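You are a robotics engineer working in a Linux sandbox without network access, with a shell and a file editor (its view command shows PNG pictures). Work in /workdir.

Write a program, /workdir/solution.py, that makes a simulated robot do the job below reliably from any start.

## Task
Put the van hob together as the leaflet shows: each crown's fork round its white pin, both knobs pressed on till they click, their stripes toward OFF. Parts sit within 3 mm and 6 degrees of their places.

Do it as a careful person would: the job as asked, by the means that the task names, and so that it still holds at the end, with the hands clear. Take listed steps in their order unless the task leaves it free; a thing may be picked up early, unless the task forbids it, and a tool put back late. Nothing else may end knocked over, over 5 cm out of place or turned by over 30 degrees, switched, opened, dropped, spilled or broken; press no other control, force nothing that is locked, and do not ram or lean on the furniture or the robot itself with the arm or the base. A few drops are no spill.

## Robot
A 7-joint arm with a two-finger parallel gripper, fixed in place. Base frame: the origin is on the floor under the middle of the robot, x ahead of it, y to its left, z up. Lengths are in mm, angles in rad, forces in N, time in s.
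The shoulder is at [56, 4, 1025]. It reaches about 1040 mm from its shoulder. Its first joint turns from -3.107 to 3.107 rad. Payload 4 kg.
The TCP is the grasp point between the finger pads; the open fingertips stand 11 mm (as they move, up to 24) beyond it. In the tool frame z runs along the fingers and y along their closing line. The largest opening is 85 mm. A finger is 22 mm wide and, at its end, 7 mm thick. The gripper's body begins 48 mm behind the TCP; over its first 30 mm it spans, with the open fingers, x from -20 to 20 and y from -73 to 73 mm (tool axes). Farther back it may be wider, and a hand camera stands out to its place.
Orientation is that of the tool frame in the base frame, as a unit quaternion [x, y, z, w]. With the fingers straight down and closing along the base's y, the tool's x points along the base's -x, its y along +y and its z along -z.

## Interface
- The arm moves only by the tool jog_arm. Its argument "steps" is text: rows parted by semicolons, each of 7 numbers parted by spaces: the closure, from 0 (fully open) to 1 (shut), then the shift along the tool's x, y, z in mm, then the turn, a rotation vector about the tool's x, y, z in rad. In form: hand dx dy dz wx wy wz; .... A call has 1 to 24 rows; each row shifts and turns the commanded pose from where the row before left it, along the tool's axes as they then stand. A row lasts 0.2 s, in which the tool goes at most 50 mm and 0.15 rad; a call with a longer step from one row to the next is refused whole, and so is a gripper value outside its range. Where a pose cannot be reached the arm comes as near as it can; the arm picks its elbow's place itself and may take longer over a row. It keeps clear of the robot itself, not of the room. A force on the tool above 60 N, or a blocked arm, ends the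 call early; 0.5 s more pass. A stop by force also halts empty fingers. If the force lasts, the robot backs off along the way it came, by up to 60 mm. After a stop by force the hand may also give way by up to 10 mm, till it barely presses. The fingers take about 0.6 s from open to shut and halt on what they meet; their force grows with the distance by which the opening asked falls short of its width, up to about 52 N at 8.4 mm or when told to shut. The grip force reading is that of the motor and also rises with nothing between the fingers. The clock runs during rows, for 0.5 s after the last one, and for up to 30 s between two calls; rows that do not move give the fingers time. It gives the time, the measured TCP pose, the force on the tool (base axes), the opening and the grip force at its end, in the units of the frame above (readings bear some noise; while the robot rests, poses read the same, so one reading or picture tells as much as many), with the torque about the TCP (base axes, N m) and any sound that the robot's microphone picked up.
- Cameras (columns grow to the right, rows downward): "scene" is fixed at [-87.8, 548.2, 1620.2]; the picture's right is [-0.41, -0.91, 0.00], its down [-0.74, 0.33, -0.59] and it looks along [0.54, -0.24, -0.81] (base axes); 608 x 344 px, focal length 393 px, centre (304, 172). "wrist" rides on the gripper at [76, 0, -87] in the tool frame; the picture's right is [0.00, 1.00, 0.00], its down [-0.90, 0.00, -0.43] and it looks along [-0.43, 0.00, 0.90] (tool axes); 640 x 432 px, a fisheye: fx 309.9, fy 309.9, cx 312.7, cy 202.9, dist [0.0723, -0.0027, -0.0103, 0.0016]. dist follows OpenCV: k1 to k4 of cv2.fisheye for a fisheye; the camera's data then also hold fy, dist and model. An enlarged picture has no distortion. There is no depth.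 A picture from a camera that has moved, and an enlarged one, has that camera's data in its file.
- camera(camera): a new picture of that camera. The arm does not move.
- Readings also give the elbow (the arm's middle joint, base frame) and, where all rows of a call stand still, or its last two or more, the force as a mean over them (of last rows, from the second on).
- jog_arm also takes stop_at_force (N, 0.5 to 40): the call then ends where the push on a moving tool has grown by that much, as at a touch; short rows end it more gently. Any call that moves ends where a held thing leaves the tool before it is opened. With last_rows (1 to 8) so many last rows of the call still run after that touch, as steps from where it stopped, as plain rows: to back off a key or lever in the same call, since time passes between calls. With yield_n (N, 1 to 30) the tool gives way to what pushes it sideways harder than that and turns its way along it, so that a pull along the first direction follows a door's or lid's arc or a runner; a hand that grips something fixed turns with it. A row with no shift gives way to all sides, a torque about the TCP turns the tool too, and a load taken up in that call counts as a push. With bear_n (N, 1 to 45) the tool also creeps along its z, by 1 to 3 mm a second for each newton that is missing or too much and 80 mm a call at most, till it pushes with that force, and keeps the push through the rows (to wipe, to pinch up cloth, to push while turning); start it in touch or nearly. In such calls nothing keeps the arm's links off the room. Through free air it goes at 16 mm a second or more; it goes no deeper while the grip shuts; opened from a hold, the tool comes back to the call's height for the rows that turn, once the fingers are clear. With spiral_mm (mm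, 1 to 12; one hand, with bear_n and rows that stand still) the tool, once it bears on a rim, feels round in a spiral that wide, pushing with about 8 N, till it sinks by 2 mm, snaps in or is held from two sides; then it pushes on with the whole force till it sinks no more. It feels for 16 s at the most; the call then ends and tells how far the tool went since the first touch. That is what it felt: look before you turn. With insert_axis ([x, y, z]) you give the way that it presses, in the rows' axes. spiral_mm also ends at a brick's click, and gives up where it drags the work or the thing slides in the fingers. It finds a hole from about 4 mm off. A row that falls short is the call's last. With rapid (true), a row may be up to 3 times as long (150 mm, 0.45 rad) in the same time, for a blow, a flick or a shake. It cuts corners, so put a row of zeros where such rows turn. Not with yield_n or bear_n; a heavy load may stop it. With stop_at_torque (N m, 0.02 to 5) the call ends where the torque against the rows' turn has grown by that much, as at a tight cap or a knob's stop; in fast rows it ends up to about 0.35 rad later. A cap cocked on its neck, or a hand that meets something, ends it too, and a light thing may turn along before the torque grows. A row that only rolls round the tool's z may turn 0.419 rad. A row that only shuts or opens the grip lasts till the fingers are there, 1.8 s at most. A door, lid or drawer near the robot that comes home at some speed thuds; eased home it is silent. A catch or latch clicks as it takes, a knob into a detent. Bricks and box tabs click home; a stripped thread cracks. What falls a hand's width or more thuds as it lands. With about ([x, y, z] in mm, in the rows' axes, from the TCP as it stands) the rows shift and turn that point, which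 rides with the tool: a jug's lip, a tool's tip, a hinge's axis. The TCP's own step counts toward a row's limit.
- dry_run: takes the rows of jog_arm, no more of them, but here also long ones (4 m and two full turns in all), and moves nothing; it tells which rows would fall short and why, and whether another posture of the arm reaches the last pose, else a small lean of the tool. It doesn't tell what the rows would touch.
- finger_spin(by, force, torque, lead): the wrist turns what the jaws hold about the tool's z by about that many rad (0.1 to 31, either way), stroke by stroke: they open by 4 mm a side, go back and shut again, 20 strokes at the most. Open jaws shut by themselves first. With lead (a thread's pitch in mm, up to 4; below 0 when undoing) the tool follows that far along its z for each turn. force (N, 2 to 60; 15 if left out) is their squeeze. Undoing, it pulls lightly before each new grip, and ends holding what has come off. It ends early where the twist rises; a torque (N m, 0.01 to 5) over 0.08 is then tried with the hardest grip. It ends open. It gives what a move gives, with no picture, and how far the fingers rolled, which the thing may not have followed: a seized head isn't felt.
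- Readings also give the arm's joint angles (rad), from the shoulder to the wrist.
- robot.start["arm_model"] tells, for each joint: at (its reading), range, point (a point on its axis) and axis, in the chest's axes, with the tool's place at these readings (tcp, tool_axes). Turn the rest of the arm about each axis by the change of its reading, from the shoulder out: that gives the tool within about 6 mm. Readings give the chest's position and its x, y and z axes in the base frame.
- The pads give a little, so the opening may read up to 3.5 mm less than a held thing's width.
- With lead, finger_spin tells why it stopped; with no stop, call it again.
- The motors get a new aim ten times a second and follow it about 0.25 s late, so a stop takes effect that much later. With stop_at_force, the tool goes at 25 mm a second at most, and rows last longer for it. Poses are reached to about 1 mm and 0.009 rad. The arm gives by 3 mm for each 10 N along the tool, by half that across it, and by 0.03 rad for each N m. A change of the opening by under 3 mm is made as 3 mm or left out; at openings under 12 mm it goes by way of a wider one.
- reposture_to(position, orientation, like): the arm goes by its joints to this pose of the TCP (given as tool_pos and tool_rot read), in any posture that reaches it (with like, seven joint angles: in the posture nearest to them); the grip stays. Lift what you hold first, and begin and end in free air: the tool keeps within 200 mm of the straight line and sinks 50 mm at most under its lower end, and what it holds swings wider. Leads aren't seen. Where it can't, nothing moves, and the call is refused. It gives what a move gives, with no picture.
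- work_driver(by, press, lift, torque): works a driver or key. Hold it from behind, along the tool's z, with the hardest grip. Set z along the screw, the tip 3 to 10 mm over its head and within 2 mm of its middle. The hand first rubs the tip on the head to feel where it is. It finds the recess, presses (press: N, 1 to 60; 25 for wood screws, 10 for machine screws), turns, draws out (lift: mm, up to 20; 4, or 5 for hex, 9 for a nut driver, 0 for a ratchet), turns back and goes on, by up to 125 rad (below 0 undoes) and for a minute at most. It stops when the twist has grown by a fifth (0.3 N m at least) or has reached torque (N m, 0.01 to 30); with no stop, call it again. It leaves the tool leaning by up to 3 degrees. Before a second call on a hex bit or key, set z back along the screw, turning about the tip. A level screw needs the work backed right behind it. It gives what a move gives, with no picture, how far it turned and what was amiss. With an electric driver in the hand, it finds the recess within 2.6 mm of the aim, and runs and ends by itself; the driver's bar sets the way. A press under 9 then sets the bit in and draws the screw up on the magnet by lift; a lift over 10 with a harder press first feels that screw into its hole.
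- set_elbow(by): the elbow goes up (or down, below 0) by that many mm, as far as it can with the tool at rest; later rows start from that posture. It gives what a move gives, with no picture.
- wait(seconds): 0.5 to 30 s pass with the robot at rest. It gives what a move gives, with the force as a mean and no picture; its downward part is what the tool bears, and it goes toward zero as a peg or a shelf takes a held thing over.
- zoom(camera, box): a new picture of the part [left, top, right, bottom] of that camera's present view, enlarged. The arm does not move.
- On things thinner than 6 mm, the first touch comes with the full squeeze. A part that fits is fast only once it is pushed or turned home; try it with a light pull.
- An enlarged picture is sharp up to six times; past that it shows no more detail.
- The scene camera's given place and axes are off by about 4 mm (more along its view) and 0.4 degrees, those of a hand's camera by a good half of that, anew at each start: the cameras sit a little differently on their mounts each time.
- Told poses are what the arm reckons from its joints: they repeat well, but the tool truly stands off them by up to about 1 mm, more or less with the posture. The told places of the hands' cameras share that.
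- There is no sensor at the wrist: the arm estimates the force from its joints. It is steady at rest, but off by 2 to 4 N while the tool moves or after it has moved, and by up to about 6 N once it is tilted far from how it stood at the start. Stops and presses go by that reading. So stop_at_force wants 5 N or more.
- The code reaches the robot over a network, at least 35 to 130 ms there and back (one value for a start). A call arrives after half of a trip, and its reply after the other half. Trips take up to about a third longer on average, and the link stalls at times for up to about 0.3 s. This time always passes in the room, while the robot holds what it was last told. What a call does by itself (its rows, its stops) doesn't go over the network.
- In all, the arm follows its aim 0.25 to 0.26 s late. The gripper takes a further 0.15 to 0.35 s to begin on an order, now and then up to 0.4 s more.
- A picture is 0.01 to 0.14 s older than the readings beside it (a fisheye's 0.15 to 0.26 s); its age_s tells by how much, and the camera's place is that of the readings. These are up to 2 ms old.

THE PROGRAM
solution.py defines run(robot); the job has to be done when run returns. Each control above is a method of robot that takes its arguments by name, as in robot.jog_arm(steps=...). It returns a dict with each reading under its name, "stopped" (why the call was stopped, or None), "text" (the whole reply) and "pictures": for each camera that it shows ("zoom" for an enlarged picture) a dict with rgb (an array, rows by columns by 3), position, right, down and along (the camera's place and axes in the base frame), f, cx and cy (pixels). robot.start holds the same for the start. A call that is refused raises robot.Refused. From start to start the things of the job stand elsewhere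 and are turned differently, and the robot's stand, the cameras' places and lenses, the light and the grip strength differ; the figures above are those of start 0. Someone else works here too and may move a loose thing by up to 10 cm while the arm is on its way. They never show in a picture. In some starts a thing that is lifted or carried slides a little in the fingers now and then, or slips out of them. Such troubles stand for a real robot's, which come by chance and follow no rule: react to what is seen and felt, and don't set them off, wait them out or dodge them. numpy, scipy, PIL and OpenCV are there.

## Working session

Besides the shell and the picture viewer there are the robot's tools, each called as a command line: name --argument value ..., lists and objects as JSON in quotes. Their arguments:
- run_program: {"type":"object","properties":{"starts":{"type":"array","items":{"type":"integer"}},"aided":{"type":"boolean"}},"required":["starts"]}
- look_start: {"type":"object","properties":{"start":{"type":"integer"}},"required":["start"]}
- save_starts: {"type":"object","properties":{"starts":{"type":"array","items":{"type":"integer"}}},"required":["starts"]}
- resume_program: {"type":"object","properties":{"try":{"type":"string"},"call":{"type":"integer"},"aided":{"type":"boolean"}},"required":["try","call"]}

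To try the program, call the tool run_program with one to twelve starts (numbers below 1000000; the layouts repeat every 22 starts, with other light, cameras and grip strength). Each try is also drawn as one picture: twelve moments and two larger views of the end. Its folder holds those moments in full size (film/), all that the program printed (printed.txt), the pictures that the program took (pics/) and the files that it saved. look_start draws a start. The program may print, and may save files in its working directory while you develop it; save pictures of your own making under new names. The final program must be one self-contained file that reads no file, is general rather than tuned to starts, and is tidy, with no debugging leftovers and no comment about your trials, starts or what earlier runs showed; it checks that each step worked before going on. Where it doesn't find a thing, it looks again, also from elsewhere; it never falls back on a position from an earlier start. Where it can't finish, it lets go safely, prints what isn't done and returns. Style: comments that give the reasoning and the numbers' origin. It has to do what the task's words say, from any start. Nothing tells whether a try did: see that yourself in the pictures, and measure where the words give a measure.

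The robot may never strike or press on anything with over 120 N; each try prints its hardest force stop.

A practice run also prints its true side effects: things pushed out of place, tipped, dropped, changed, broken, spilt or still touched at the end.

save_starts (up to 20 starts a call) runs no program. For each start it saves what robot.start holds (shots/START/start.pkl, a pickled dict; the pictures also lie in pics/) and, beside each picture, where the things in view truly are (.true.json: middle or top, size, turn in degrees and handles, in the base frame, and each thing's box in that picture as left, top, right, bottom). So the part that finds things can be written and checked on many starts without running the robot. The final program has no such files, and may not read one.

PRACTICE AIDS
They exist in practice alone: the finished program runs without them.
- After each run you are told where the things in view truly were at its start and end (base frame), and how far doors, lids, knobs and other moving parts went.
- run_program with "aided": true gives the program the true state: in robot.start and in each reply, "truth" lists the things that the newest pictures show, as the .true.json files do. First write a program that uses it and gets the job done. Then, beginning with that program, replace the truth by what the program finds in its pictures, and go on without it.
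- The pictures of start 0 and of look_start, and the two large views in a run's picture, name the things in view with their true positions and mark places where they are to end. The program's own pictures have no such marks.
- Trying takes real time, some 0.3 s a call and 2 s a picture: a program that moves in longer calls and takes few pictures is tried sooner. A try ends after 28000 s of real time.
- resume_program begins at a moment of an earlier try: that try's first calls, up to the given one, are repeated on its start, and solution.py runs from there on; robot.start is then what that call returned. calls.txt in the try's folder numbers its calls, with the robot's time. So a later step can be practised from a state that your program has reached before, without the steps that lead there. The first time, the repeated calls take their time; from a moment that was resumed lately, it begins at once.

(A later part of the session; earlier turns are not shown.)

```bash
cd /workdir && cat src/d_arm.py src/e_eye.py src/f_find.py
```

```text
# ------------------------------------------------------------------------------------------ arm

class Arm:
    """Moves and readings. Rows are relative, so every move is planned from the measured pose."""

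    def __init__(self, robot):
        self.robot, self.reply, self.closure, self.clicks = robot, robot.start, 0.0, 0
        model = robot.start['arm_model']
        chest = pose(robot.start['chest position'], np.array(robot.start['chest axes']).T)
        joint = carry(chest, model['point'])
        self.shoulder = np.array([joint[0, 0], joint[0, 1], joint[1, 2]])
        self.upper, self.fore, self.hand = np.linalg.norm(
            np.diff([joint[1], joint[3], joint[5], carry(chest, model['tcp'])], axis=0), axis=1)

    @property
    def pose(self):
        return pose(self.reply['tool_pos'], Rotation.from_quat(self.reply['tool_rot']).as_matrix())

    @property
    def gap(self):
        return self.reply['finger_gap']

    @property
    def push(self):
        """The upward force on the tool."""
        return self.reply['force'][2]

    def call(self, control, **arguments):
        try:
            self.reply = getattr(self.robot, control)(**arguments)
        except self.robot.Refused as refusal:
            raise Trouble('%s was refused: %s' % (control, refusal))
        self.clicks += bool(re.search(r'heard:.*(snap|click)', self.reply['text']))
        return self.reply['stopped']

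    def bearing(self, point):
        return np.degrees(np.arctan2(point[1] - self.shoulder[1], point[0] - self.shoulder[0]))

    def wrist(self, T):
        return T[:3, 3] - self.hand * T[:3, 2] - self.shoulder

    def joints(self, T):
        """The joint angles (rad) for a tool pose with the elbow straight up; None if out of reach."""
        w = self.wrist(T)
        a, b, d = self.upper, self.fore, np.linalg.norm(w)
        if not a - b + 1 < d < a + b:
            return None
        swing = np.arctan2(w[1], w[0])
        lift = np.arctan2(np.hypot(w[0], w[1]), w[2]) - np.arccos((a * a + d * d - b * b) / (2 * a * d))
        elbow = np.arccos((d * d - a * a - b * b) / (2 * a * b))
        M = Rotation.from_euler('ZY', (swing, lift + elbow)).as_matrix().T @ T[:3, :3] @ np.diag([-1, -1, 1])
        roll, bend, spin = np.arctan2(M[1, 2], M[0, 2]), np.arccos(M[2, 2]), np.arctan2(M[2, 1], -M[2, 0])
        return np.array([swing, lift, 0, elbow, -roll, bend, -spin])

    def strain(self, T):
        """0 for an easy pose, more near a joint's end or a singular posture, inf beyond them."""
        q = self.joints(T)
        if q is None or not (0.3 < q[3] < 2.45 and 0.2 < q[5] < 1.98 and abs(q[4]) < 2.2):
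            return np.inf
        over = (0.7 - q[3], q[3] - 2.2, 0.55 - q[5], q[5] - 1.8, abs(q[4]) - 1.3, abs(q[6]) - 2.7)
        return 5 * sum(max(0, x) for x in over)

    def within_reach(self, T):
        """T, drawn in toward the shoulder if the arm would be at full stretch there."""
        w = self.wrist(T)
        room = np.sqrt(max((self.upper + self.fore - 9) ** 2 - w[2] ** 2, 0))
        share = min(room / np.hypot(w[0], w[1]), 1.0)
        return pose((*(w[:2] * (share - 1)), 0)) @ T

    def follow(self, path, **options):
        """Runs through these poses, one a row. Gives the reason if the robot stopped early."""
        rows = []
        for A, B in zip([self.pose] + list(path), path):
            d = offset(A, B)
            rows.append('%.4f %.3f %.3f %.3f %.5f %.5f %.5f' % (self.closure, *d[:3], *np.radians(d[3:])))
        for k in range(0, len(rows), 24):
            stopped = self.call('jog_arm', steps='; '.join(rows[k:k + 24]), **options)
            if stopped:
                return stopped
        return None

    def path(self, goal, step):
        """Poses straight to the goal. The hand turns the way that keeps the last joint off its ends."""
        start = self.pose
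        spin = wrap(yaw_of(goal) - yaw_of(start))
        q = self.joints(goal)
        if q is not None and abs(spin) > 20:
            now = self.reply['joint angles'][6]
            wanted = np.degrees(q[6] - now) + wrap(self.bearing(goal[:3, 3]) - self.bearing(start[:3, 3]))
            spin += 360 * round((wanted - spin) / 360)
        rest = Rotation.from_matrix(start[:3, :3].T @ turn('z', -spin)[:3, :3] @ goal[:3, :3]).as_rotvec()
        way = goal[:3, 3] - start[:3, 3]
        # A row may turn 0.15 rad; the first and the last row are half steps, to start and stop softly.
        n = int(max(np.linalg.norm(way) / step, (np.radians(abs(spin)) + np.linalg.norm(rest)) / 0.14)) + 1
        shares = np.r_[(np.arange(n) + 0.5) / n, 1.0]
        return [self.within_reach(pose(start[:3, 3] + s * way) @ turn('z', s * spin)
                                  @ pose(axes=start[:3, :3] @ Rotation.from_rotvec(s * rest).as_matrix()))
                for s in shares]

    def line(self, goal, step=40.0, **options):
        return self.follow(self.path(goal, step), **options)

    def move(self, goal):
        """A move through free air, which has to arrive."""
        for _ in range(3):
            stopped = self.line(goal)
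            if stopped:
                raise Trouble('the arm stopped: ' + stopped)
            short = offset(self.within_reach(goal), self.pose)
            if np.linalg.norm(short[:3]) < 6 and np.linalg.norm(short[3:]) < 2:
                return
            self.call('set_elbow', by=300)
        raise Trouble('the arm does not get to %s' % goal[:3, 3].round())

    def unwind(self, bearing):
        """Draws the hand up and in, and there takes the elbow-up posture, looking out along
        `bearing`. Long jogs let the elbow drift, and the joints then meet their ends unforeseen."""
        def home(bearing):
            return flat(*self.shoulder, bearing) @ hand_pose((400, 0, 75), 0, 35)
        near = home(self.bearing(self.pose[:3, 3]))[:3, 3]
        self.line(self.within_reach(lifted(self.pose, np.clip(near[2] - self.pose[2, 3], 0, 150))))
        self.line(pose(near, self.pose[:3, :3]))
        T = home(bearing)
        try:
            self.call('reposture_to', position=list(T[:3, 3]), like=list(self.joints(T)),
                      orientation=list(Rotation.from_matrix(T[:3, :3]).as_quat()))
        except Trouble:
            self.line(T)    # as near as it comes

    def grip(self, closure):
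        self.closure = float(np.clip(closure, 0, 1))
        self.follow([self.pose] * 3)

    def open_to(self, gap):
        self.grip(1 - gap / 85.0)

    def rest(self):
        """Lets the arm settle: a picture is up to 0.26 s older than the pose told with it."""
        self.call('wait', seconds=0.5)


class Eye:
    """The wrist camera. Whatever the fingers cover is marked as hidden in its pictures."""

    def __init__(self, arm):
        self.arm, self.mount = arm, np.eye(4)
        self.lens = View(arm.robot.start['pictures']['wrist'], self.mount)
        self.on_tool = inv(arm.pose) @ self.lens.told

    def _view(self, picture):
        view = View(picture, self.mount)
        view.hide([carry(self.arm.pose, s) for s in hand_solids(self.arm.gap)])
        return view

    def wide(self):
        self.arm.rest()
        return self._view(self.arm.robot.camera(camera='wrist')['pictures']['wrist'])

    def zoom(self, point, radius):
        """An enlarged picture of what lies within `radius` of a point."""
        self.arm.rest()
        camera = self.arm.pose @ self.on_tool @ self.mount
        size = np.array(self.lens.hidden.shape[::-1])
        half = min(self.lens.f * np.arctan(radius / np.linalg.norm(point - camera[:3, 3])), size[1] / 2)
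        middle = np.clip(self.lens.project(point, camera), half, size - half)
        box = [int(round(x)) for x in (*(middle - half), *(middle + half))]
        return self._view(self.arm.robot.zoom(camera='wrist', box=box)['pictures']['zoom'])

    def aim(self, point, distance, heading, tilt):
        """The tool pose that shows the point 10 degrees above the picture's middle, clear of the fingers."""
        T = hand_pose((0, 0, 0), heading, tilt)
        return pose(point - carry(T @ self.on_tool @ turn('x', 10), (0, 0, distance))) @ T

    def calibrate(self, looks, hob):
        """Solves for the camera's true seat on its mount and for the hob's pose together, from
        (view, fit) pairs of the hob. Gives that pose."""
        def misses(d):
            out = [d[:3] / 3.0, d[3:6] / 0.4, d[9:11] / 0.15]   # the mount's stated error; a level hob
            for view, fit in looks:
                uv = view.project(carry(hob @ nudge(d[6:]), fit.points), view.told @ nudge(d[:6]))
                miss = ((uv - fit.pixels) * fit.normals).sum(1) / view.scale(hob[:3, 3])
                out.append(miss / 0.1 / np.sqrt(len(miss)))     # each view is good to about 0.1 mm
            return np.concatenate(out)
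        d = least_squares(misses, np.zeros(12)).x
        self.mount = nudge(d[:6])
        return hob @ nudge(d[6:])


# -------------------------------------------------------------------------------------- finding

def peaks(score, spacing, count, floor):
    """Rows and columns of the highest local maxima."""
    rows, cols = np.nonzero((score == maximum_filter(score, spacing)) & (score > floor))
    order = np.argsort(-score[rows, cols])[:count]
    return rows[order], cols[order]


def dark_spots(view):
    """Pixels of small round dark spots, where the brightness curves upward in every direction."""
    depth = 0
    for size in (2.0, 3.0, 4.5):
        soft = cv2.GaussianBlur(view.rgb.mean(-1), (0, 0), size)
        xx, xy, yy = (cv2.Sobel(soft, -1, *order) / 4 for order in ((2, 0), (1, 1), (0, 2)))
        depth = np.maximum(depth, size ** 2 * ((xx + yy) / 2 - np.hypot((xx - yy) / 2, xy)))
    rows, cols = peaks(depth * (view.hidden == 0), 7, 120, 2.0)
    return np.c_[cols, rows]


def find_hob(view):
    """The hob's pose from the pattern of its grommets, or None. On a level plane 1 mm under the
    camera the pattern only appears scaled and turned, and its scale tells the height."""
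    eye = view.camera[:3, 3]
    spots = (view.on_plane(dark_spots(view), eye[2] - 1) - eye)[:, :2] @ (1, 1j)
    if len(spots) < len(GROMMETS):
        return None
    pattern = GROMMETS[:, :2] @ (1, 1j)
    first, second = (spots[k] for k in np.triu_indices(len(spots), 1))
    middle = np.tile((first + second) / 2, 2)
    # Any two spots may be the ends of one of the pattern's two long diagonals.
    factor = np.concatenate([(first - second) / (2 * corner) for corner in pattern[:2]])
    drop = 1 / np.abs(factor)
    where = middle[:, None] + factor[:, None] * pattern
    miss = cKDTree(np.c_[spots.real, spots.imag]).query(np.stack([where.real, where.imag], -1))[0]
    miss = np.minimum(miss * drop[:, None], 8).mean(1) + 8 * ((drop < 120) | (drop > 700))
    for k in np.argsort(miss)[:5]:
        place = eye + drop[k] * np.array([middle[k].real, middle[k].imag, -1])
        # The grommets look the same from the back; the brass washers mark the front.
        ways = [flat(*place, np.degrees(np.angle(factor[k])) + half) for half in (0, 180)]
        brass = [brassiness(view, T) for T in ways]
        if miss[k] < 2.5 and max(brass) > 25 + min(brass):
            return ways[np.argmax(brass)]
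    return None


def brassiness(view, hob):
    """How much redder than blue the less yellow of the two washers is than the steel round it."""
    def tint(r, x, y):
        uv = view.project(carry(hob, circle(r, 0, x, y)))
        return np.mean(view.read(view.rgb, uv) @ (1, 0, -1))
    return min(tint(5, x, y) - tint(20, x, y) for x, y, _ in SPINDLES)


def ring_sightings(view, kind, floor, span):
    """(score, place) where a part of this kind seems to stand on the plane `floor` (a pose), within
    span = (x, y) of its origin. The picture is laid onto the level of the part's round edges, and
    the score tells how well its edges there run along such rings."""
    pitch = 2.0
    xs, ys = np.meshgrid(*(np.arange(-s, s, pitch) for s in span))
    uv = view.project(carry(floor, np.dstack([xs, ys, np.full(xs.shape, kind.rings[0][1])])))
    plan = np.log(view.read(view.slopes(1.0)[2], uv) + 20)
    slope = (cv2.Sobel(plan, -1, 1, 0) + 1j * cv2.Sobel(plan, -1, 0, 1)) / 8
    # A single ring is a black disc, brighter outside. For the others an edge may go either way,
    # which doubling its angle takes care of. Slopes under 0.04 are the wood's grain.
    order = len(kind.rings)
    edges = (slope * (np.abs(slope) if order == 1 else slope)).mean(-1)
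    edges /= maximum_filter(np.square(np.abs(slope)).mean(-1), 5) + 0.04 ** 2
    edges *= cv2.erode(view.clear(uv).astype(np.uint8), np.ones((3, 3)))
    steps = pitch * np.arange(-(kind.radius // 2) - 3, kind.radius // 2 + 4)
    z = steps + 1j * steps[:, None]
    weight = sum(np.exp(-0.5 * ((np.abs(z) - r) / 1.2) ** 2) / r for r, _ in kind.rings)
    rings = weight / weight.sum() * np.exp(1j * order * np.angle(z))
    score = cv2.filter2D(edges.real, -1, rings.real) + cv2.filter2D(edges.imag, -1, rings.imag)
    score *= 1.4 if kind is SUPPORT else 1.0    # its own bars and legs break up its thin hoop
    return [(score[r, c], carry(floor, (xs[r, c], ys[r, c], 0))) for r, c in zip(*peaks(score, 15, 5, 0.3))]


def turned(view, kind, fit, spread, known):
    """The fit with its turn settled, and the score of that turn. If the turn is `known` already,
    the picture has to speak clearly for another one."""
    if not kind.period or fit.match == 0:
        return fit, 1.0
    score, T = best_turn(view, kind.shape, fit.pose, *((35, 0.004) if known else (kind.period // 2, 0)))
    return Fit(view, kind.shape, T, (*spread[:5], 0.3), reach=0.6), score


def fallen_sightings(view, kind, floor, middle):
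    """Where, within 150 mm of a point, a part of this kind may lie whichever way up; the likeliest
    place first. `floor` drops points onto what is under them. Much slower than ring_sightings."""
    steps, tiles = np.arange(-28, 29, 4), np.arange(-120, 121, 60)
    grid = np.array(list(itertools.product(steps, steps, [0])))
    attitudes, found = kind.attitudes((0, *kind.leans), 45), []
    for tile in itertools.product(tiles, tiles, [0]):
        centre = floor(middle + tile)
        shifts = np.array([pose(d) for d in floor(centre + grid) - centre])
        score, T = max((best_shift(view, kind.shape, kind.resting(A, centre), shifts, 4) for A in attitudes),
                       key=lambda s: s[0])
        found.append((score, floor(kind.middle(T))))
    places = []
    for score, place in sorted(found, key=lambda s: -s[0]):
        if score > 0.25 and all(np.linalg.norm(place - p) > 12 for p in places):
            places.append(place)
    return places


def rest_fit(view, kind, place, floor):
    """The pose of a part of this kind that lies within 12 mm of a place, or None if there is none."""
    def hover(T):
        points = carry(T, kind.points)
        return (points - floor(points))[:, 2].min()

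    def worth(fit):
        # A part may lie on top of something, but not in the floor; the floor's height is good to 2 mm.
        return fit.match - max(0.05 * (-2 - hover(fit.pose)), 0.004 * hover(fit.pose), 0)

    spread = kind.spread(3, 1.5, 0.3)
    guesses = [flat(*place, a) for a in range(0, kind.period or 1, 30)]
    upright, score = turned(view, kind, locate(view, kind.shape, guesses, 12, spread), spread, False)
    best = worth(upright) * (score > 0.3)
    if best < 0.9:
        # It may have tipped over, lean on something or lie on top of it.
        spread = kind.spread(6, 8, 12)
        guesses = [lifted(T, up - hover(T)) for leans, up in (({15, 30, *kind.leans}, 0), ((0, 180), 12), ((0,), 24))
                   for T in (kind.resting(A, place) for A in kind.attitudes(leans, 30))]
        fit = locate(view, kind.shape, guesses, 12, spread, refine=12, worth=worth)
        middle = pose((0, 0, kind.height / 2))
        wobbles = [middle @ turn(axis, a) @ inv(middle) for axis in 'xyz' for a in (-7, 7)]
        for _ in range(4):
            guesses = list(fit.pose @ wobbles) + [lifted(fit.pose, -hover(fit.pose))]
            fit = max(fit, locate(view, kind.shape, guesses, 8, spread, refine=7, worth=worth), key=worth)
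        again, score = turned(view, kind, fit, spread, False)
        if lean_of(fit.pose) < 60 or worth(again) > worth(fit):
            fit = again
        # So free a fit has to be clearly the better one. An overturned part may not show its turn.
        if worth(fit) > max(best + 0.1, 0.55) and (score > 0.3 or lean_of(fit.pose) > 60):
            # A picture tells a small part's distance poorly, so one that seems to touch the floor does.
            sight, gap = kind.middle(fit.pose) - view.camera[:3, 3], hover(fit.pose)
            return pose(-sight / sight[2] * gap * (gap < 100 / kind.radius)) @ fit.pose
    return upright.pose if best > 0.5 else None
```

```bash
cd /workdir && cat src/g_bench.py
```

```text
class Bench:
    """What is known of the table: its top, the hob, the parts lying about and those already in place."""

    # A grid of 5 mm on the table, in the hob's frame.
    PLAN = np.dstack(np.meshgrid(np.arange(-700, 700, 5), np.arange(-450, 400, 5), -HOB_HEIGHT))

    def __init__(self, hob):
        self.hob = hob
        self.sightings = []     # (score, kind, place) on the table
        self.placed = []        # (kind, seat) in the hob's frame
        self.warmth = np.zeros(self.PLAN.shape[:2])
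        self.wood = np.zeros(self.PLAN.shape[:2])

    @property
    def table(self):
        return self.hob[2, 3] - HOB_HEIGHT

    @property
    def highest(self):
        """The top of the tallest thing on the table; the white pins stand 20 mm over the hob."""
        return self.hob[2, 3] + max([20] + [seat[2, 3] + kind.height for kind, seat in self.placed])

    def floor(self, points, margin=0):
        """These points dropped onto the hob's plate, taken `margin` wider, or onto the table."""
        p, low, high = carry(inv(self.hob), points), HOB_BOX.min(0), HOB_BOX.max(0)
        over = ((p > low - margin) & (p < high + margin))[..., :2].all(-1, keepdims=True)
        return np.concatenate([points[..., :2], self.hob[2, 3] + np.where(over, high[2], low[2])], -1)

    def map_wood(self, view):
        """Adds to the map of the bare table top. The wood is redder than it is blue by 0.12 more
        than floor, steel and paper are, whatever the camera's colour cast."""
        uv = view.project(carry(self.hob, self.PLAN))
        red, _, blue = np.moveaxis(view.read(view.slopes(1.0)[2], uv), -1, 0)
        self.warmth = np.maximum(self.warmth, (red - blue) / (red + blue + 20) * view.clear(uv))
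        around = (np.abs(self.PLAN[..., :2] + (0, 75)) < (300, 150)).all(-1)    # the hob covers half of this
        wood = self.warmth > np.percentile(self.warmth[around], 80) - 0.09
        wood = distance_transform_edt(distance_transform_edt(~wood) < 8) >= 8   # gaps the size of parts close
        self.wood = 5 * (distance_transform_edt(wood) - distance_transform_edt(~wood))

    def inland(self, points):
        """How far these points lie inside the bare table top; below 0 outside it."""
        cells = (carry(inv(self.hob), points) - self.PLAN[0, 0]) / 5
        return map_coordinates(self.wood, np.atleast_2d(cells).T[[1, 0]], order=1, mode='nearest')

    def plausible(self, place):
        """Whether there is table or hob at this place for a part to lie on."""
        return self.inland(place)[0] > -25 or self.floor(place, 25)[2] > self.table + 20

    def scan(self, view, middle, span):
        """Notes what this picture shows on the table within `span` of a point."""
        self.map_wood(view)
        hidden = view.hidden.copy()
        view.hide([carry(self.hob, HOB_BOX)], 0)
        floor = flat(*middle[:2], self.table, yaw_of(self.hob))
        self.sightings += [(score, kind, place) for kind in KINDS
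                           for score, place in ring_sightings(view, kind, floor, (span, span)) if self.plausible(place)]
        view.hidden = hidden

    def forget(self, middle, radius, view=None):
        """Drops the sightings round a point; with a view, only those that it shows whole."""
        def gone(kind, place):
            return np.linalg.norm((place - middle)[:2]) < radius and (
                view is None or view.clear(view.project(place + circle(kind.radius, 10))).mean() > 0.8)
        self.sightings = [s for s in self.sightings if not gone(*s[1:])]

    def things(self, least=0.0):
        """The sightings that score more than `least` and that no better one overlaps."""
        kept = []
        for score, kind, place in sorted(self.sightings, key=lambda s: -s[0]):
            if score > least and all(np.linalg.norm(place - p) > 0.75 * (kind.radius + k.radius) for _, k, p in kept):
                kept.append((score, kind, place))
        return kept

    def likeliest(self, kind, ruled_out, near=None):
        """Where to look for a part of this kind, or None. A sighting that nothing contests comes
        first; of two good ones, that which is nearer to `near`."""
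        for sightings in self.things(), self.sightings:
            own = [(score - (0 if near is None else min(np.linalg.norm(place - near) / 1000, 0.2)), place)
                   for score, k, place in sightings
                   if k is kind and all(np.linalg.norm(place - p) > 15 for p in ruled_out)]
            if own:
                return max(own, key=lambda s: s[0])[1]
        return None

    def taken(self, kind, place):
        """Whether a look-alike of this kind, already in its seat, stands at that place."""
        return any(k.shape.sign == kind.shape.sign and abs(k.radius - kind.radius) < 12
                   and np.linalg.norm((carry(self.hob, seat[:3, 3]) - place)[:2]) < 15 for k, seat in self.placed)

    def obstacles(self, kind=None, part=None):
        """Upright cylinders (x, y, radius, top) in the hob's frame, but for the part at the pose
        `part` and what that stands in."""
        loose = [(k, carry(inv(self.hob), p)) for _, k, p in self.things(0.42)]
        seated = [(k, seat[:3, 3]) for k, seat in self.placed]
        found = np.array(FIXTURES + [(*p[:2], k.radius, p[2] + k.height) for k, p in seated + loose])
        if kind is None:
            return found
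        own = [9] * len(FIXTURES) + [20] * len(seated) + [0.6 * (kind.radius + k.radius) for k, _ in loose]
        return found[np.linalg.norm(found[:, :2] - carry(inv(self.hob), kind.middle(part))[:2], axis=1) > own]

    def room(self, points, obstacles):
        """The least distance from these points to an obstacle, the hob or the leaflet."""
        p = carry(inv(self.hob), points)
        x, y, z = p.T[:, :, None]
        to_parts = np.maximum(np.hypot(x - obstacles[:, 0], y - obstacles[:, 1]) - obstacles[:, 2],
                              z - obstacles[:, 3])
        to_hob = np.maximum(HOB_BOX.min(0) - p, p - HOB_BOX.max(0)).max(1)
        # Beside the leaflet the wood shows, or the table ends.
        to_leaflet = np.max([self.before_leaflet(p), p[:, 2] + HOB_HEIGHT - 280, self.inland(points), p[:, 0] - 360], 0)
        return min(to_parts.min(), to_hob.min(), to_leaflet.min())

    @staticmethod
    def before_leaflet(p):
        """How far points in the hob's frame surely lie in front of the leaflet. That is 265 mm tall,
        leans back, and may stand with its foot against the back of the hob."""
        return 90 + 0.45 * (p[:, 2] + HOB_HEIGHT) - p[:, 1]

    def headroom(self, points, obstacles, margin):
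        """How far these points can sink before one is level with something within `margin` of it."""
        x, y, z = carry(inv(self.hob), points).T[:, :, None]
        near = np.hypot(x - obstacles[:, 0], y - obstacles[:, 1]) < obstacles[:, 2] + margin
        return min(np.where(near, z - obstacles[:, 3], np.inf).min(), (points - self.floor(points, margin))[:, 2].min())

    def free_spots(self, kind, part):
        """Up to four roomy places to set a part down, beside or before the hob and not far from it."""
        plan, room = self.PLAN, np.minimum(self.wood, 90)
        for x, y, radius, _ in self.obstacles(kind, part):
            room = np.minimum(room, np.hypot(plan[..., 0] - x, plan[..., 1] - y) - radius)
        room[(np.abs(plan[..., 0]) > 380) | (plan[..., 1] > 0)] = 0
        spots = carry(self.hob, plan)
        worth = (room + 50 - np.linalg.norm(spots - part[:3, 3], axis=-1) / 20) * (room > kind.radius + 15)
        return list(spots[peaks(worth, 25, 4, 0)])

    def route(self, straight, points):
        """The way to carry a part, in place of a straight row of tool poses: 12 mm over whatever is
        under it, in front of the leaflet, and bowed round things rather than over them. From so low a
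        part that slips cannot turn over or bounce off the table. `points` outline hand and part."""
        def forward(T):
            p = carry(inv(self.hob) @ T, points)
            p[:, 2] -= p[:, 2].min() + HOB_HEIGHT
            return pose(self.hob[:3, 1] * min(self.before_leaflet(p).min() - 10, 0)) @ T

        def bridge(A, B):
            return list(np.linspace(A, B, int(np.linalg.norm(B - A) / 8) + 2))

        start, goal, obstacles, routes = straight[0], straight[-1], self.obstacles(), []
        sideways = np.outer(np.sin(np.linspace(0, np.pi, len(straight))), np.cross((0, 0, 1), (goal - start)[:3, 3]))
        for bow in 0, 0.1, -0.1, 0.2, -0.2:
            route = [forward(pose(bow * shift) @ T) for shift, T in zip(sideways, straight)]
            route = np.array(bridge(start, route[0])[:-1] + route[1:-1] + bridge(route[-1], goal)[1:])
            least = np.array([T[2, 3] + 12 - self.headroom(carry(T, points), obstacles, 10) for T in route])
            least[[0, -1]] = np.maximum(least[[0, -1]], (start[2, 3], goal[2, 3]))
            rows = np.arange(len(route))
            route[:, 2, 3] = (least - 12 * np.abs(rows - rows[:, None])).max(1)     # it climbs in good time
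            over = route[:, :3, 3]
            fall = (over - self.floor(over))[:, 2] + [0 if self.plausible(p) else 700 for p in over]
            routes.append((fall.mean() + 20 * abs(bow), list(route)))
        return min(routes, key=lambda r: r[0])[1]


# ------------------------------------------------------------------------------------- planning

@functools.lru_cache
def hand_points(*gaps):
    """Points all over the gripper at these openings, the camera's housing and the wrist (tool frame)."""
    solids = [s for gap in gaps for s in hand_solids(gap)]
    solids += [block((30, 105), (-45, 45), (-135, -70)), block((-48, 48), (-48, 48), (-300, -140))]
    return np.unique(np.vstack([(s[:, None] + s).reshape(-1, 3) / 2 for s in solids]).round(1), axis=0)


def easiest(arm, bench, grip, in_part, parts, obstacles, shunned=()):
    """The cost and the pose of that one of the part's poses at which the tool, standing at `in_part`,
    has it easiest. Tool poses near those in `shunned`, which were tried in vain, cost extra."""
    options = [(np.inf, None)]
    for part in parts:
        tool = part @ in_part
        points = carry(tool, hand_points(grip.width, grip.opening))
        cost = arm.strain(tool) if points[:, 2].min() > bench.table + 0.5 else np.inf
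        if cost < np.inf:
            room = bench.room(points, obstacles)
            cost += np.inf if room < 1 else max(0, 10 - room) / 3
            cost += sum(2 for S in shunned if np.linalg.norm(offset(S, tool)) < 20)
            options.append((cost + abs(wrap(yaw_of(tool) - arm.bearing(tool[:3, 3]))) / 300, part))
    return min(options, key=lambda o: o[0])


def way_to_seat(arm, bench, kind, part, seat, shunned):
    """The easiest grip that serves at the part's pose and at its seat, with these two poses, each
    turned to the likeness that suits the grip best. None if there is no such grip."""
    by_part, by_seat = bench.obstacles(kind, part), bench.obstacles(kind, seat)
    least, way = np.inf, None
    for grip in kind.grips:
        if grip.cost < least:
            here, start = easiest(arm, bench, grip, grip.take, part @ kind.turns, by_part, shunned)
            there, end = easiest(arm, bench, grip, grip.hold, seat @ kind.turns, by_seat)
            if grip.cost + here + there < least:
                least, way = grip.cost + here + there, (grip, start, end)
    return way


def way_to_table(arm, bench, kind, part, shunned):
    """Likewise, to stand the part upright on a free spot. The hand can swing through only some 115
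    degrees over a table, so an overturned part is left on its edge, leaning the right way: its
    weight brings it down from up to 80 degrees."""
    obstacles, spots = bench.obstacles(kind, part), bench.free_spots(kind, part)
    takes = [(grip, *easiest(arm, bench, grip, grip.take, part @ kind.turns, obstacles, shunned))
             for grip in kind.rim_grips()]
    options = []
    for (grip, here, start), lean in itertools.product([t for t in takes if t[1] < np.inf], range(-70, 71, 10)):
        end = kind.resting(nudge(np.r_[0, 0, 0, lean * grip.hold[:3, 1]]), np.zeros(3))
        if (end @ grip.hold)[2, 2] < 0:
            # The part's height counts too, so that it is not propped up on its fork.
            options.append((grip.cost + here + abs(lean) / 10 + kind.middle(end)[2] / 3, grip, start, end))
    least, way = np.inf, None
    for cost, grip, start, end in sorted(options, key=lambda o: o[0]):
        if cost < least:
            ends = [flat(*spot, side) @ end for spot in spots for side in range(0, 360, 30)]
            there, end = easiest(arm, bench, grip, grip.hold, ends, obstacles, shunned)
            if cost + there < least:
                least, way = cost + there, (grip, start, end)
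    if way is None:
        raise Trouble('no grip reaches the %s' % kind.name)
    return way
```

```bash
cd /workdir && cat src/h_job.py
```

```text
# ------------------------------------------------------------------------------------------ job

class Job:
    def __init__(self, robot):
        self.arm = Arm(robot)
        self.eye = Eye(self.arm)
        self.bench = None
        self.last = None        # where the part that is being fitted was last known to be
        self.held = None        # its pose in the tool's frame, while it is in the fingers
        self.origin = None      # the pose that it was taken from
        self.width = 0.0        # the opening that was read when it was gripped

    # Moving

    def travel(self, goal):
        """Up, across and down, with the empty fingers, 25 mm long, 20 mm over everything."""
        arm, level = self.arm, self.bench.highest + 45
        for T in lifted(arm.pose, max(0, level - arm.pose[2, 3])), lifted(goal, max(0, level - goal[2, 3])), goal:
            if np.linalg.norm(offset(arm.pose, T)) > 3:
                arm.move(T)

    def convey(self, kind, goal):
        """Carries the held part there, low and gently."""
        arm = self.arm
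        points = np.vstack([hand_points(round(arm.gap)), carry(self.held, kind.points)])
        route = [arm.within_reach(T) for T in self.bench.route([arm.pose] + arm.path(goal, 8), points)]
        stopped = arm.line(route[0], step=10) or arm.follow(route[1:], stop_at_force=15)
        if stopped:
            raise Trouble('the arm stopped: ' + stopped)
        arm.move(goal)

    def look_at(self, point, distance, aside=0, tilt=20):
        """Takes the camera to about that distance from a point, as the arm can best manage it.
        Tells whether it got there."""
        arm, bench = self.arm, self.bench
        points, obstacles = hand_points(85), bench.obstacles()
        options = [(arm.strain(T) + abs(swing) / 40 + abs(lean - tilt) / 20, T)
                   for swing in range(-60, 61, 15) for lean in range(-10, 61, 5)
                   for T in [self.eye.aim(point, distance, yaw_of(bench.hob) + 90 + aside + swing, lean)]]
        goal = next((T for cost, T in sorted(options, key=lambda o: o[0])
                     if cost < np.inf and bench.room(carry(T, points), obstacles) > 25), None)
        for _ in range(0 if goal is None else 2):
            try:
                self.travel(goal)
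                return True
            except Trouble:
                arm.unwind(arm.bearing(point))
        return False

    # Finding

    def learn_hob(self):
        """Finds the hob and measures it from four sides, which also shows how the camera really sits."""
        arm, eye = self.arm, self.eye
        scene = arm.robot.start['pictures']['scene']    # too coarse to measure on, but aimed at the work
        ahead = arm.bearing(np.add(scene['position'], np.multiply(scene['along'], 1000)))
        for aside in (0, 30, -30, 15, -15, 45, -45, 60, -60, 90, -90):
            arm.unwind(ahead + aside)
            hob = find_hob(eye.wide())
            if hob is None:
                continue
            self.bench, looks = Bench(hob), []
            for x, distance, side, tilt in (0, 330, 0, 20), (-90, 180, 70, 0), (0, 280, 0, 40), (90, 180, -70, 0):
                point = carry(hob, (x, 0, 0))
                if self.look_at(point, distance, side, tilt):
                    view = eye.zoom(point, 95 if x else 175)
                    fit = locate(view, HOB, [hob], 12, (5, 5, 8, 0.5, 0.5, 1))
                    looks += [(view, fit)] if fit.match > 0.6 else []
            if len(looks) >= 3:
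                self.bench.hob = eye.calibrate(looks, hob)
                return
        raise Trouble('the hob is nowhere to be seen')

    def survey(self, rows):
        """Looks over the table round the hob from a row of places, or from several."""
        bench = self.bench
        bench.sightings = []
        for (y, distance), x in itertools.product(rows, (345, 115, -115, -345)):
            point = carry(bench.hob, (x, y, -HOB_HEIGHT))
            if self.look_at(point, distance, tilt=30):
                bench.scan(self.eye.wide(), point, 270)

    def refresh(self, place):
        """Looks afresh at the table round a place, for things may have been moved. Gives the view."""
        view = self.eye.wide()
        self.bench.forget(place, 160, view)
        self.bench.scan(view, place, 220)
        return view

    def confirm(self, kind, place):
        """The pose of a loose part of this kind at that place, from close by, or None."""
        view = self.eye.zoom(place + (0, 0, kind.height / 2), kind.radius + 25)
        part = rest_fit(view, kind, place, self.bench.floor)
        return None if part is None or self.bench.taken(kind, kind.middle(part)) else part

    def follow_up(self, kind):
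        """Goes after the likeliest sightings of a kind."""
        bench, ruled_out = self.bench, []
        for _ in range(4):
            place = bench.likeliest(kind, ruled_out)
            if place is None:
                break
            if not self.look_at(place, 250 + kind.radius):
                ruled_out.append(place)
                continue
            self.refresh(place)
            now = bench.likeliest(kind, ruled_out, place)
            if now is not None and np.linalg.norm(now - place) < 40:
                part = self.confirm(kind, now)
                if part is not None:
                    return part
                ruled_out.append(now)
        return None

    def comb(self, kind, middle, aside):
        """Searches round a point for a part that may have fallen, on the table or on the hob."""
        bench = self.bench
        middle = bench.floor(middle)
        others = [p for _, k, p in bench.things(0.42) if np.linalg.norm(p - middle) > k.radius]
        if not self.look_at(middle, 300 + kind.radius, aside):
            return None
        places = [p for p in fallen_sightings(self.refresh(middle), kind, bench.floor, middle)
                  if bench.plausible(p) and not bench.taken(kind, p)]
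        # What was lying there before is tried last.
        for place in sorted(places[:8], key=lambda p: any(np.linalg.norm(p - q) < 20 for q in others)):
            part = self.confirm(kind, place) if self.look_at(place, 220 + kind.radius, aside) else None
            if part is not None:
                return part
        return None

    def searches(self, kind, aside):
        """What ever wider searches for a part come up with."""
        if self.last is not None:
            yield self.comb(kind, self.last, aside)
        yield self.follow_up(kind)
        for rows in [(-60, 430)], [(-200, 360), (60, 360)]:
            self.survey(rows)
            yield self.follow_up(kind)
        for y, x in itertools.product((-170, 20), (0, -200, 200, -400, 400)):
            yield self.comb(kind, carry(self.bench.hob, (x, y, 0)), aside)

    def find(self, kind, aside):
        for part in self.searches(kind, aside):
            if part is not None:
                self.last = kind.middle(part)
                return part
        raise Trouble('no %s is to be seen' % kind.name)

    def close_up(self, kind, T):
        return self.eye.zoom(kind.middle(T), kind.radius + 15)

    # Taking

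    def take(self, kind, part, grip):
        """Grips the part and lifts it off."""
        arm = self.arm
        self.travel(lifted(part @ grip.take, 45))
        arm.open_to(grip.opening)
        lean = 0.3 if lean_of(part) < 1.5 else 1.5
        fit = Fit(self.close_up(kind, part), kind.shape, part, (3, 3, 1.5, lean, lean, 0.3), reach=3)
        if fit.match < 0.45:
            raise Trouble('the %s is not where it was' % kind.name)
        part = fit.pose
        arm.line(lifted(part @ grip.take, 25), step=20, stop_at_force=8)
        arm.rest()
        arm.line(part @ grip.take, step=5, stop_at_force=8)
        arm.rest()
        if np.linalg.norm(offset(part @ grip.take, arm.pose)[:3]) > 3:
            raise Trouble('the fingers met something on the way down to the %s' % kind.name)
        # 6 mm short of the width gives 25 to 35 N. Fingers told to shut would go on closing behind
        # a round part that slips, and shoot it away like a pip.
        arm.open_to(grip.width - 6 if grip.width > 20 else 0)
        arm.rest()
        if abs(arm.gap - grip.width) > 3.5:
            raise Trouble('the fingers closed to %.1f mm, which is not the %s' % (arm.gap, kind.name))
        self.held, self.origin, self.width = inv(grip.hold), part, arm.gap
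        self.bench.forget(kind.middle(part), kind.radius)
        arm.move(lifted(arm.pose, 14))
        self.see_held(kind)

    @property
    def holding(self):
        return self.held is not None and abs(self.arm.gap - self.width) < 2.5

    def see_held(self, kind):
        """Measures how the part lies in the fingers; it may have slid in them."""
        arm = self.arm
        view = self.close_up(kind, arm.pose @ self.held)
        if not self.holding:
            raise Trouble('the %s has left the fingers' % kind.name)
        spread = kind.spread(3, 3, 3)
        fit = Fit(view, kind.shape, arm.pose @ self.held, spread, reach=3)
        if fit.match < 0.75:
            swings = [arm.pose @ turn('y', a) @ self.held for a in range(-30, 31, 5)]
            slid = locate(view, kind.shape, swings, 12, spread, arm.pose[:3, [0, 2]].T)
            fit = slid if slid.match > fit.match + 0.05 else fit
        fit = turned(view, kind, fit, spread, known=True)[0]
        if fit.match < 0.4:
            raise Trouble('it cannot be seen how the %s lies in the fingers' % kind.name)
        self.held = inv(arm.pose) @ fit.pose
        return fit

    # Placing

    def see_seat(self, kind, seat):
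        """The seat's pose as the camera sees it from here, so that its errors are the same for the
        part and the seat."""
        hob = self.bench.hob
        view = self.eye.zoom(carry(hob, (seat[0, 3], 0, 0)), 100)
        view.hide(kind.shape.at(self.arm.pose @ self.held))
        for k, T in self.bench.placed:
            view.hide(k.shape.at(hob @ T))
        # With no grommet in sight, the fit stays as the hob was measured at first.
        return Fit(view, HOB, hob, (1.5, 1.5, 1, 0.2, 0.2, 0.3), reach=3).pose @ seat

    def lower(self, kind, seat):
        """Lowers the held part by feel. Gives how far above its seat it came to rest."""
        arm = self.arm
        goal = seat @ inv(self.held)
        arm.line(lifted(goal, kind.entry + 4), step=5, stop_at_force=8)
        # The seat's chamfer may stop a first, light try; the arm yields sideways to a second.
        for force in 8, 12:
            arm.rest()
            arm.line(lifted(goal, -4), step=1.5, stop_at_force=force)
            arm.rest()
            height = arm.pose[2, 3] - goal[2, 3]
            if height < 1.5:
                break
        return height

    def press(self, clicks, idle):
        """Pushes the knob on, some 6 N harder each time, until it is heard to click."""
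        arm = self.arm
        for _ in range(14):
            if arm.clicks > clicks or arm.push - idle > 50:
                break
            arm.line(lifted(arm.pose, -2), step=1)
        arm.line(lifted(arm.pose, max(0.3 * (arm.push - idle - 5), 0)), step=3)    # the arm gives 0.3 mm/N
        return arm.clicks > clicks

    def let_go(self):
        if self.held is not None:
            self.last = (self.arm.pose @ self.held)[:3, 3]
        self.arm.open_to(max(self.arm.gap + 12, 20))
        self.held = None
        self.arm.line(lifted(self.arm.pose, 50), step=25)

    def put(self, kind, seat):
        """Brings the held part into its seat, given in the hob's frame, and lets go."""
        arm = self.arm
        self.convey(kind, lifted(self.bench.hob @ seat @ inv(self.held), 28))
        for _ in range(3):
            self.see_held(kind)
            seen = self.see_seat(kind, seat)
            clicks, idle = arm.clicks, arm.push
            height = self.lower(kind, seen)
            if height < 2.5 and (kind is not KNOB or self.press(clicks, idle)):
                return self.let_go()
            arm.line(lifted(seen @ inv(self.held), 28), step=10)
        raise Trouble('the %s does not go into its seat' % kind.name)

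    def set_down(self, kind, part):
        """Lowers the held part till it touches at that pose, and lets go."""
        self.convey(kind, lifted(part @ inv(self.held), 14))
        self.arm.line(lifted(self.arm.pose, -19), step=3, stop_at_force=6)
        self.let_go()

    def sits(self, kind, seat):
        """Whether the part is seen in its seat."""
        view, spread = self.close_up(kind, seat), kind.spread(3, 3, 3)
        fit = turned(view, kind, Fit(view, kind.shape, seat, spread, reach=3), spread, known=True)[0]
        return fit.match > 0.4 and kind.agrees(fit.pose, seat)

    def back_off(self, kind):
        """Frees the hand after trouble. A part that is still held goes back where it came from."""
        for _ in range(2):
            if self.holding:
                try:
                    self.arm.line(lifted(self.arm.pose, 15), step=10)
                    return self.set_down(kind, self.origin)
                except Trouble as trouble:
                    print('Putting the %s back: %s.' % (kind.name, trouble))
        if self.holding:
            self.arm.line(lifted(self.arm.pose, -150), stop_at_force=6)
        self.let_go()

    def fit_part(self, kind, seat):
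        """One step of the leaflet, tried afresh after any trouble."""
        arm, bench = self.arm, self.bench
        self.last, shunned, clicks = None, [], arm.clicks
        for attempt in range(10):
            arm.unwind(arm.bearing(bench.hob[:3, 3]))
            arm.open_to(85)
            part = self.find(kind, (0, 0, 40, -40)[attempt % 4])
            if kind.agrees(part, bench.hob @ seat) and (kind is not KNOB or arm.clicks > clicks):
                return
            try:
                way = way_to_seat(arm, bench, kind, part, bench.hob @ seat, shunned)
                grip, start, end = way or way_to_table(arm, bench, kind, part, shunned)
                shunned.append(start @ grip.take)
                self.take(kind, start, grip)
                if way is None:
                    self.set_down(kind, end)
                    continue
                self.put(kind, inv(bench.hob) @ end)
                if self.sits(kind, end):
                    return
                raise Trouble('the %s is not seen to sit right' % kind.name)
            except Trouble as trouble:
                print('Trying again: %s.' % trouble)
                self.back_off(kind)
        raise Trouble('the %s could not be fitted' % kind.name)

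    # Finishing

    def inspect(self):
        """The names of the parts that are no longer seen in their seats. A lid vouches for the crown
        that it covers."""
        arm, amiss = self.arm, []
        arm.unwind(arm.bearing(self.bench.hob[:3, 3]))
        for name, kind, seat in STEPS[2:]:
            seat = self.bench.hob @ seat
            if not any(self.look_at(kind.middle(seat), 200 + kind.radius, aside) and self.sits(kind, seat)
                       for aside in (0, 40)):
                amiss.append(name)
        return amiss

    def retire(self):
        """Takes the hand well clear of everything."""
        try:
            self.arm.unwind(self.arm.bearing(self.arm.pose[:3, 3]))
        except Trouble as trouble:
            print('The arm stays where it is: %s.' % trouble)


def run(robot):
    job = Job(robot)
    left = [name for name, _, _ in STEPS]
    try:
        job.learn_hob()
        for name, kind, seat in STEPS:
            job.fit_part(kind, seat)
            job.bench.placed.append((kind, seat))
            left.remove(name)
        left = job.inspect()
    except Trouble as trouble:
        print('Stopped: %s.' % trouble)
    job.retire()
    print('Not done: %s.' % ', '.join(left) if left else 'The hob is together.')
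```

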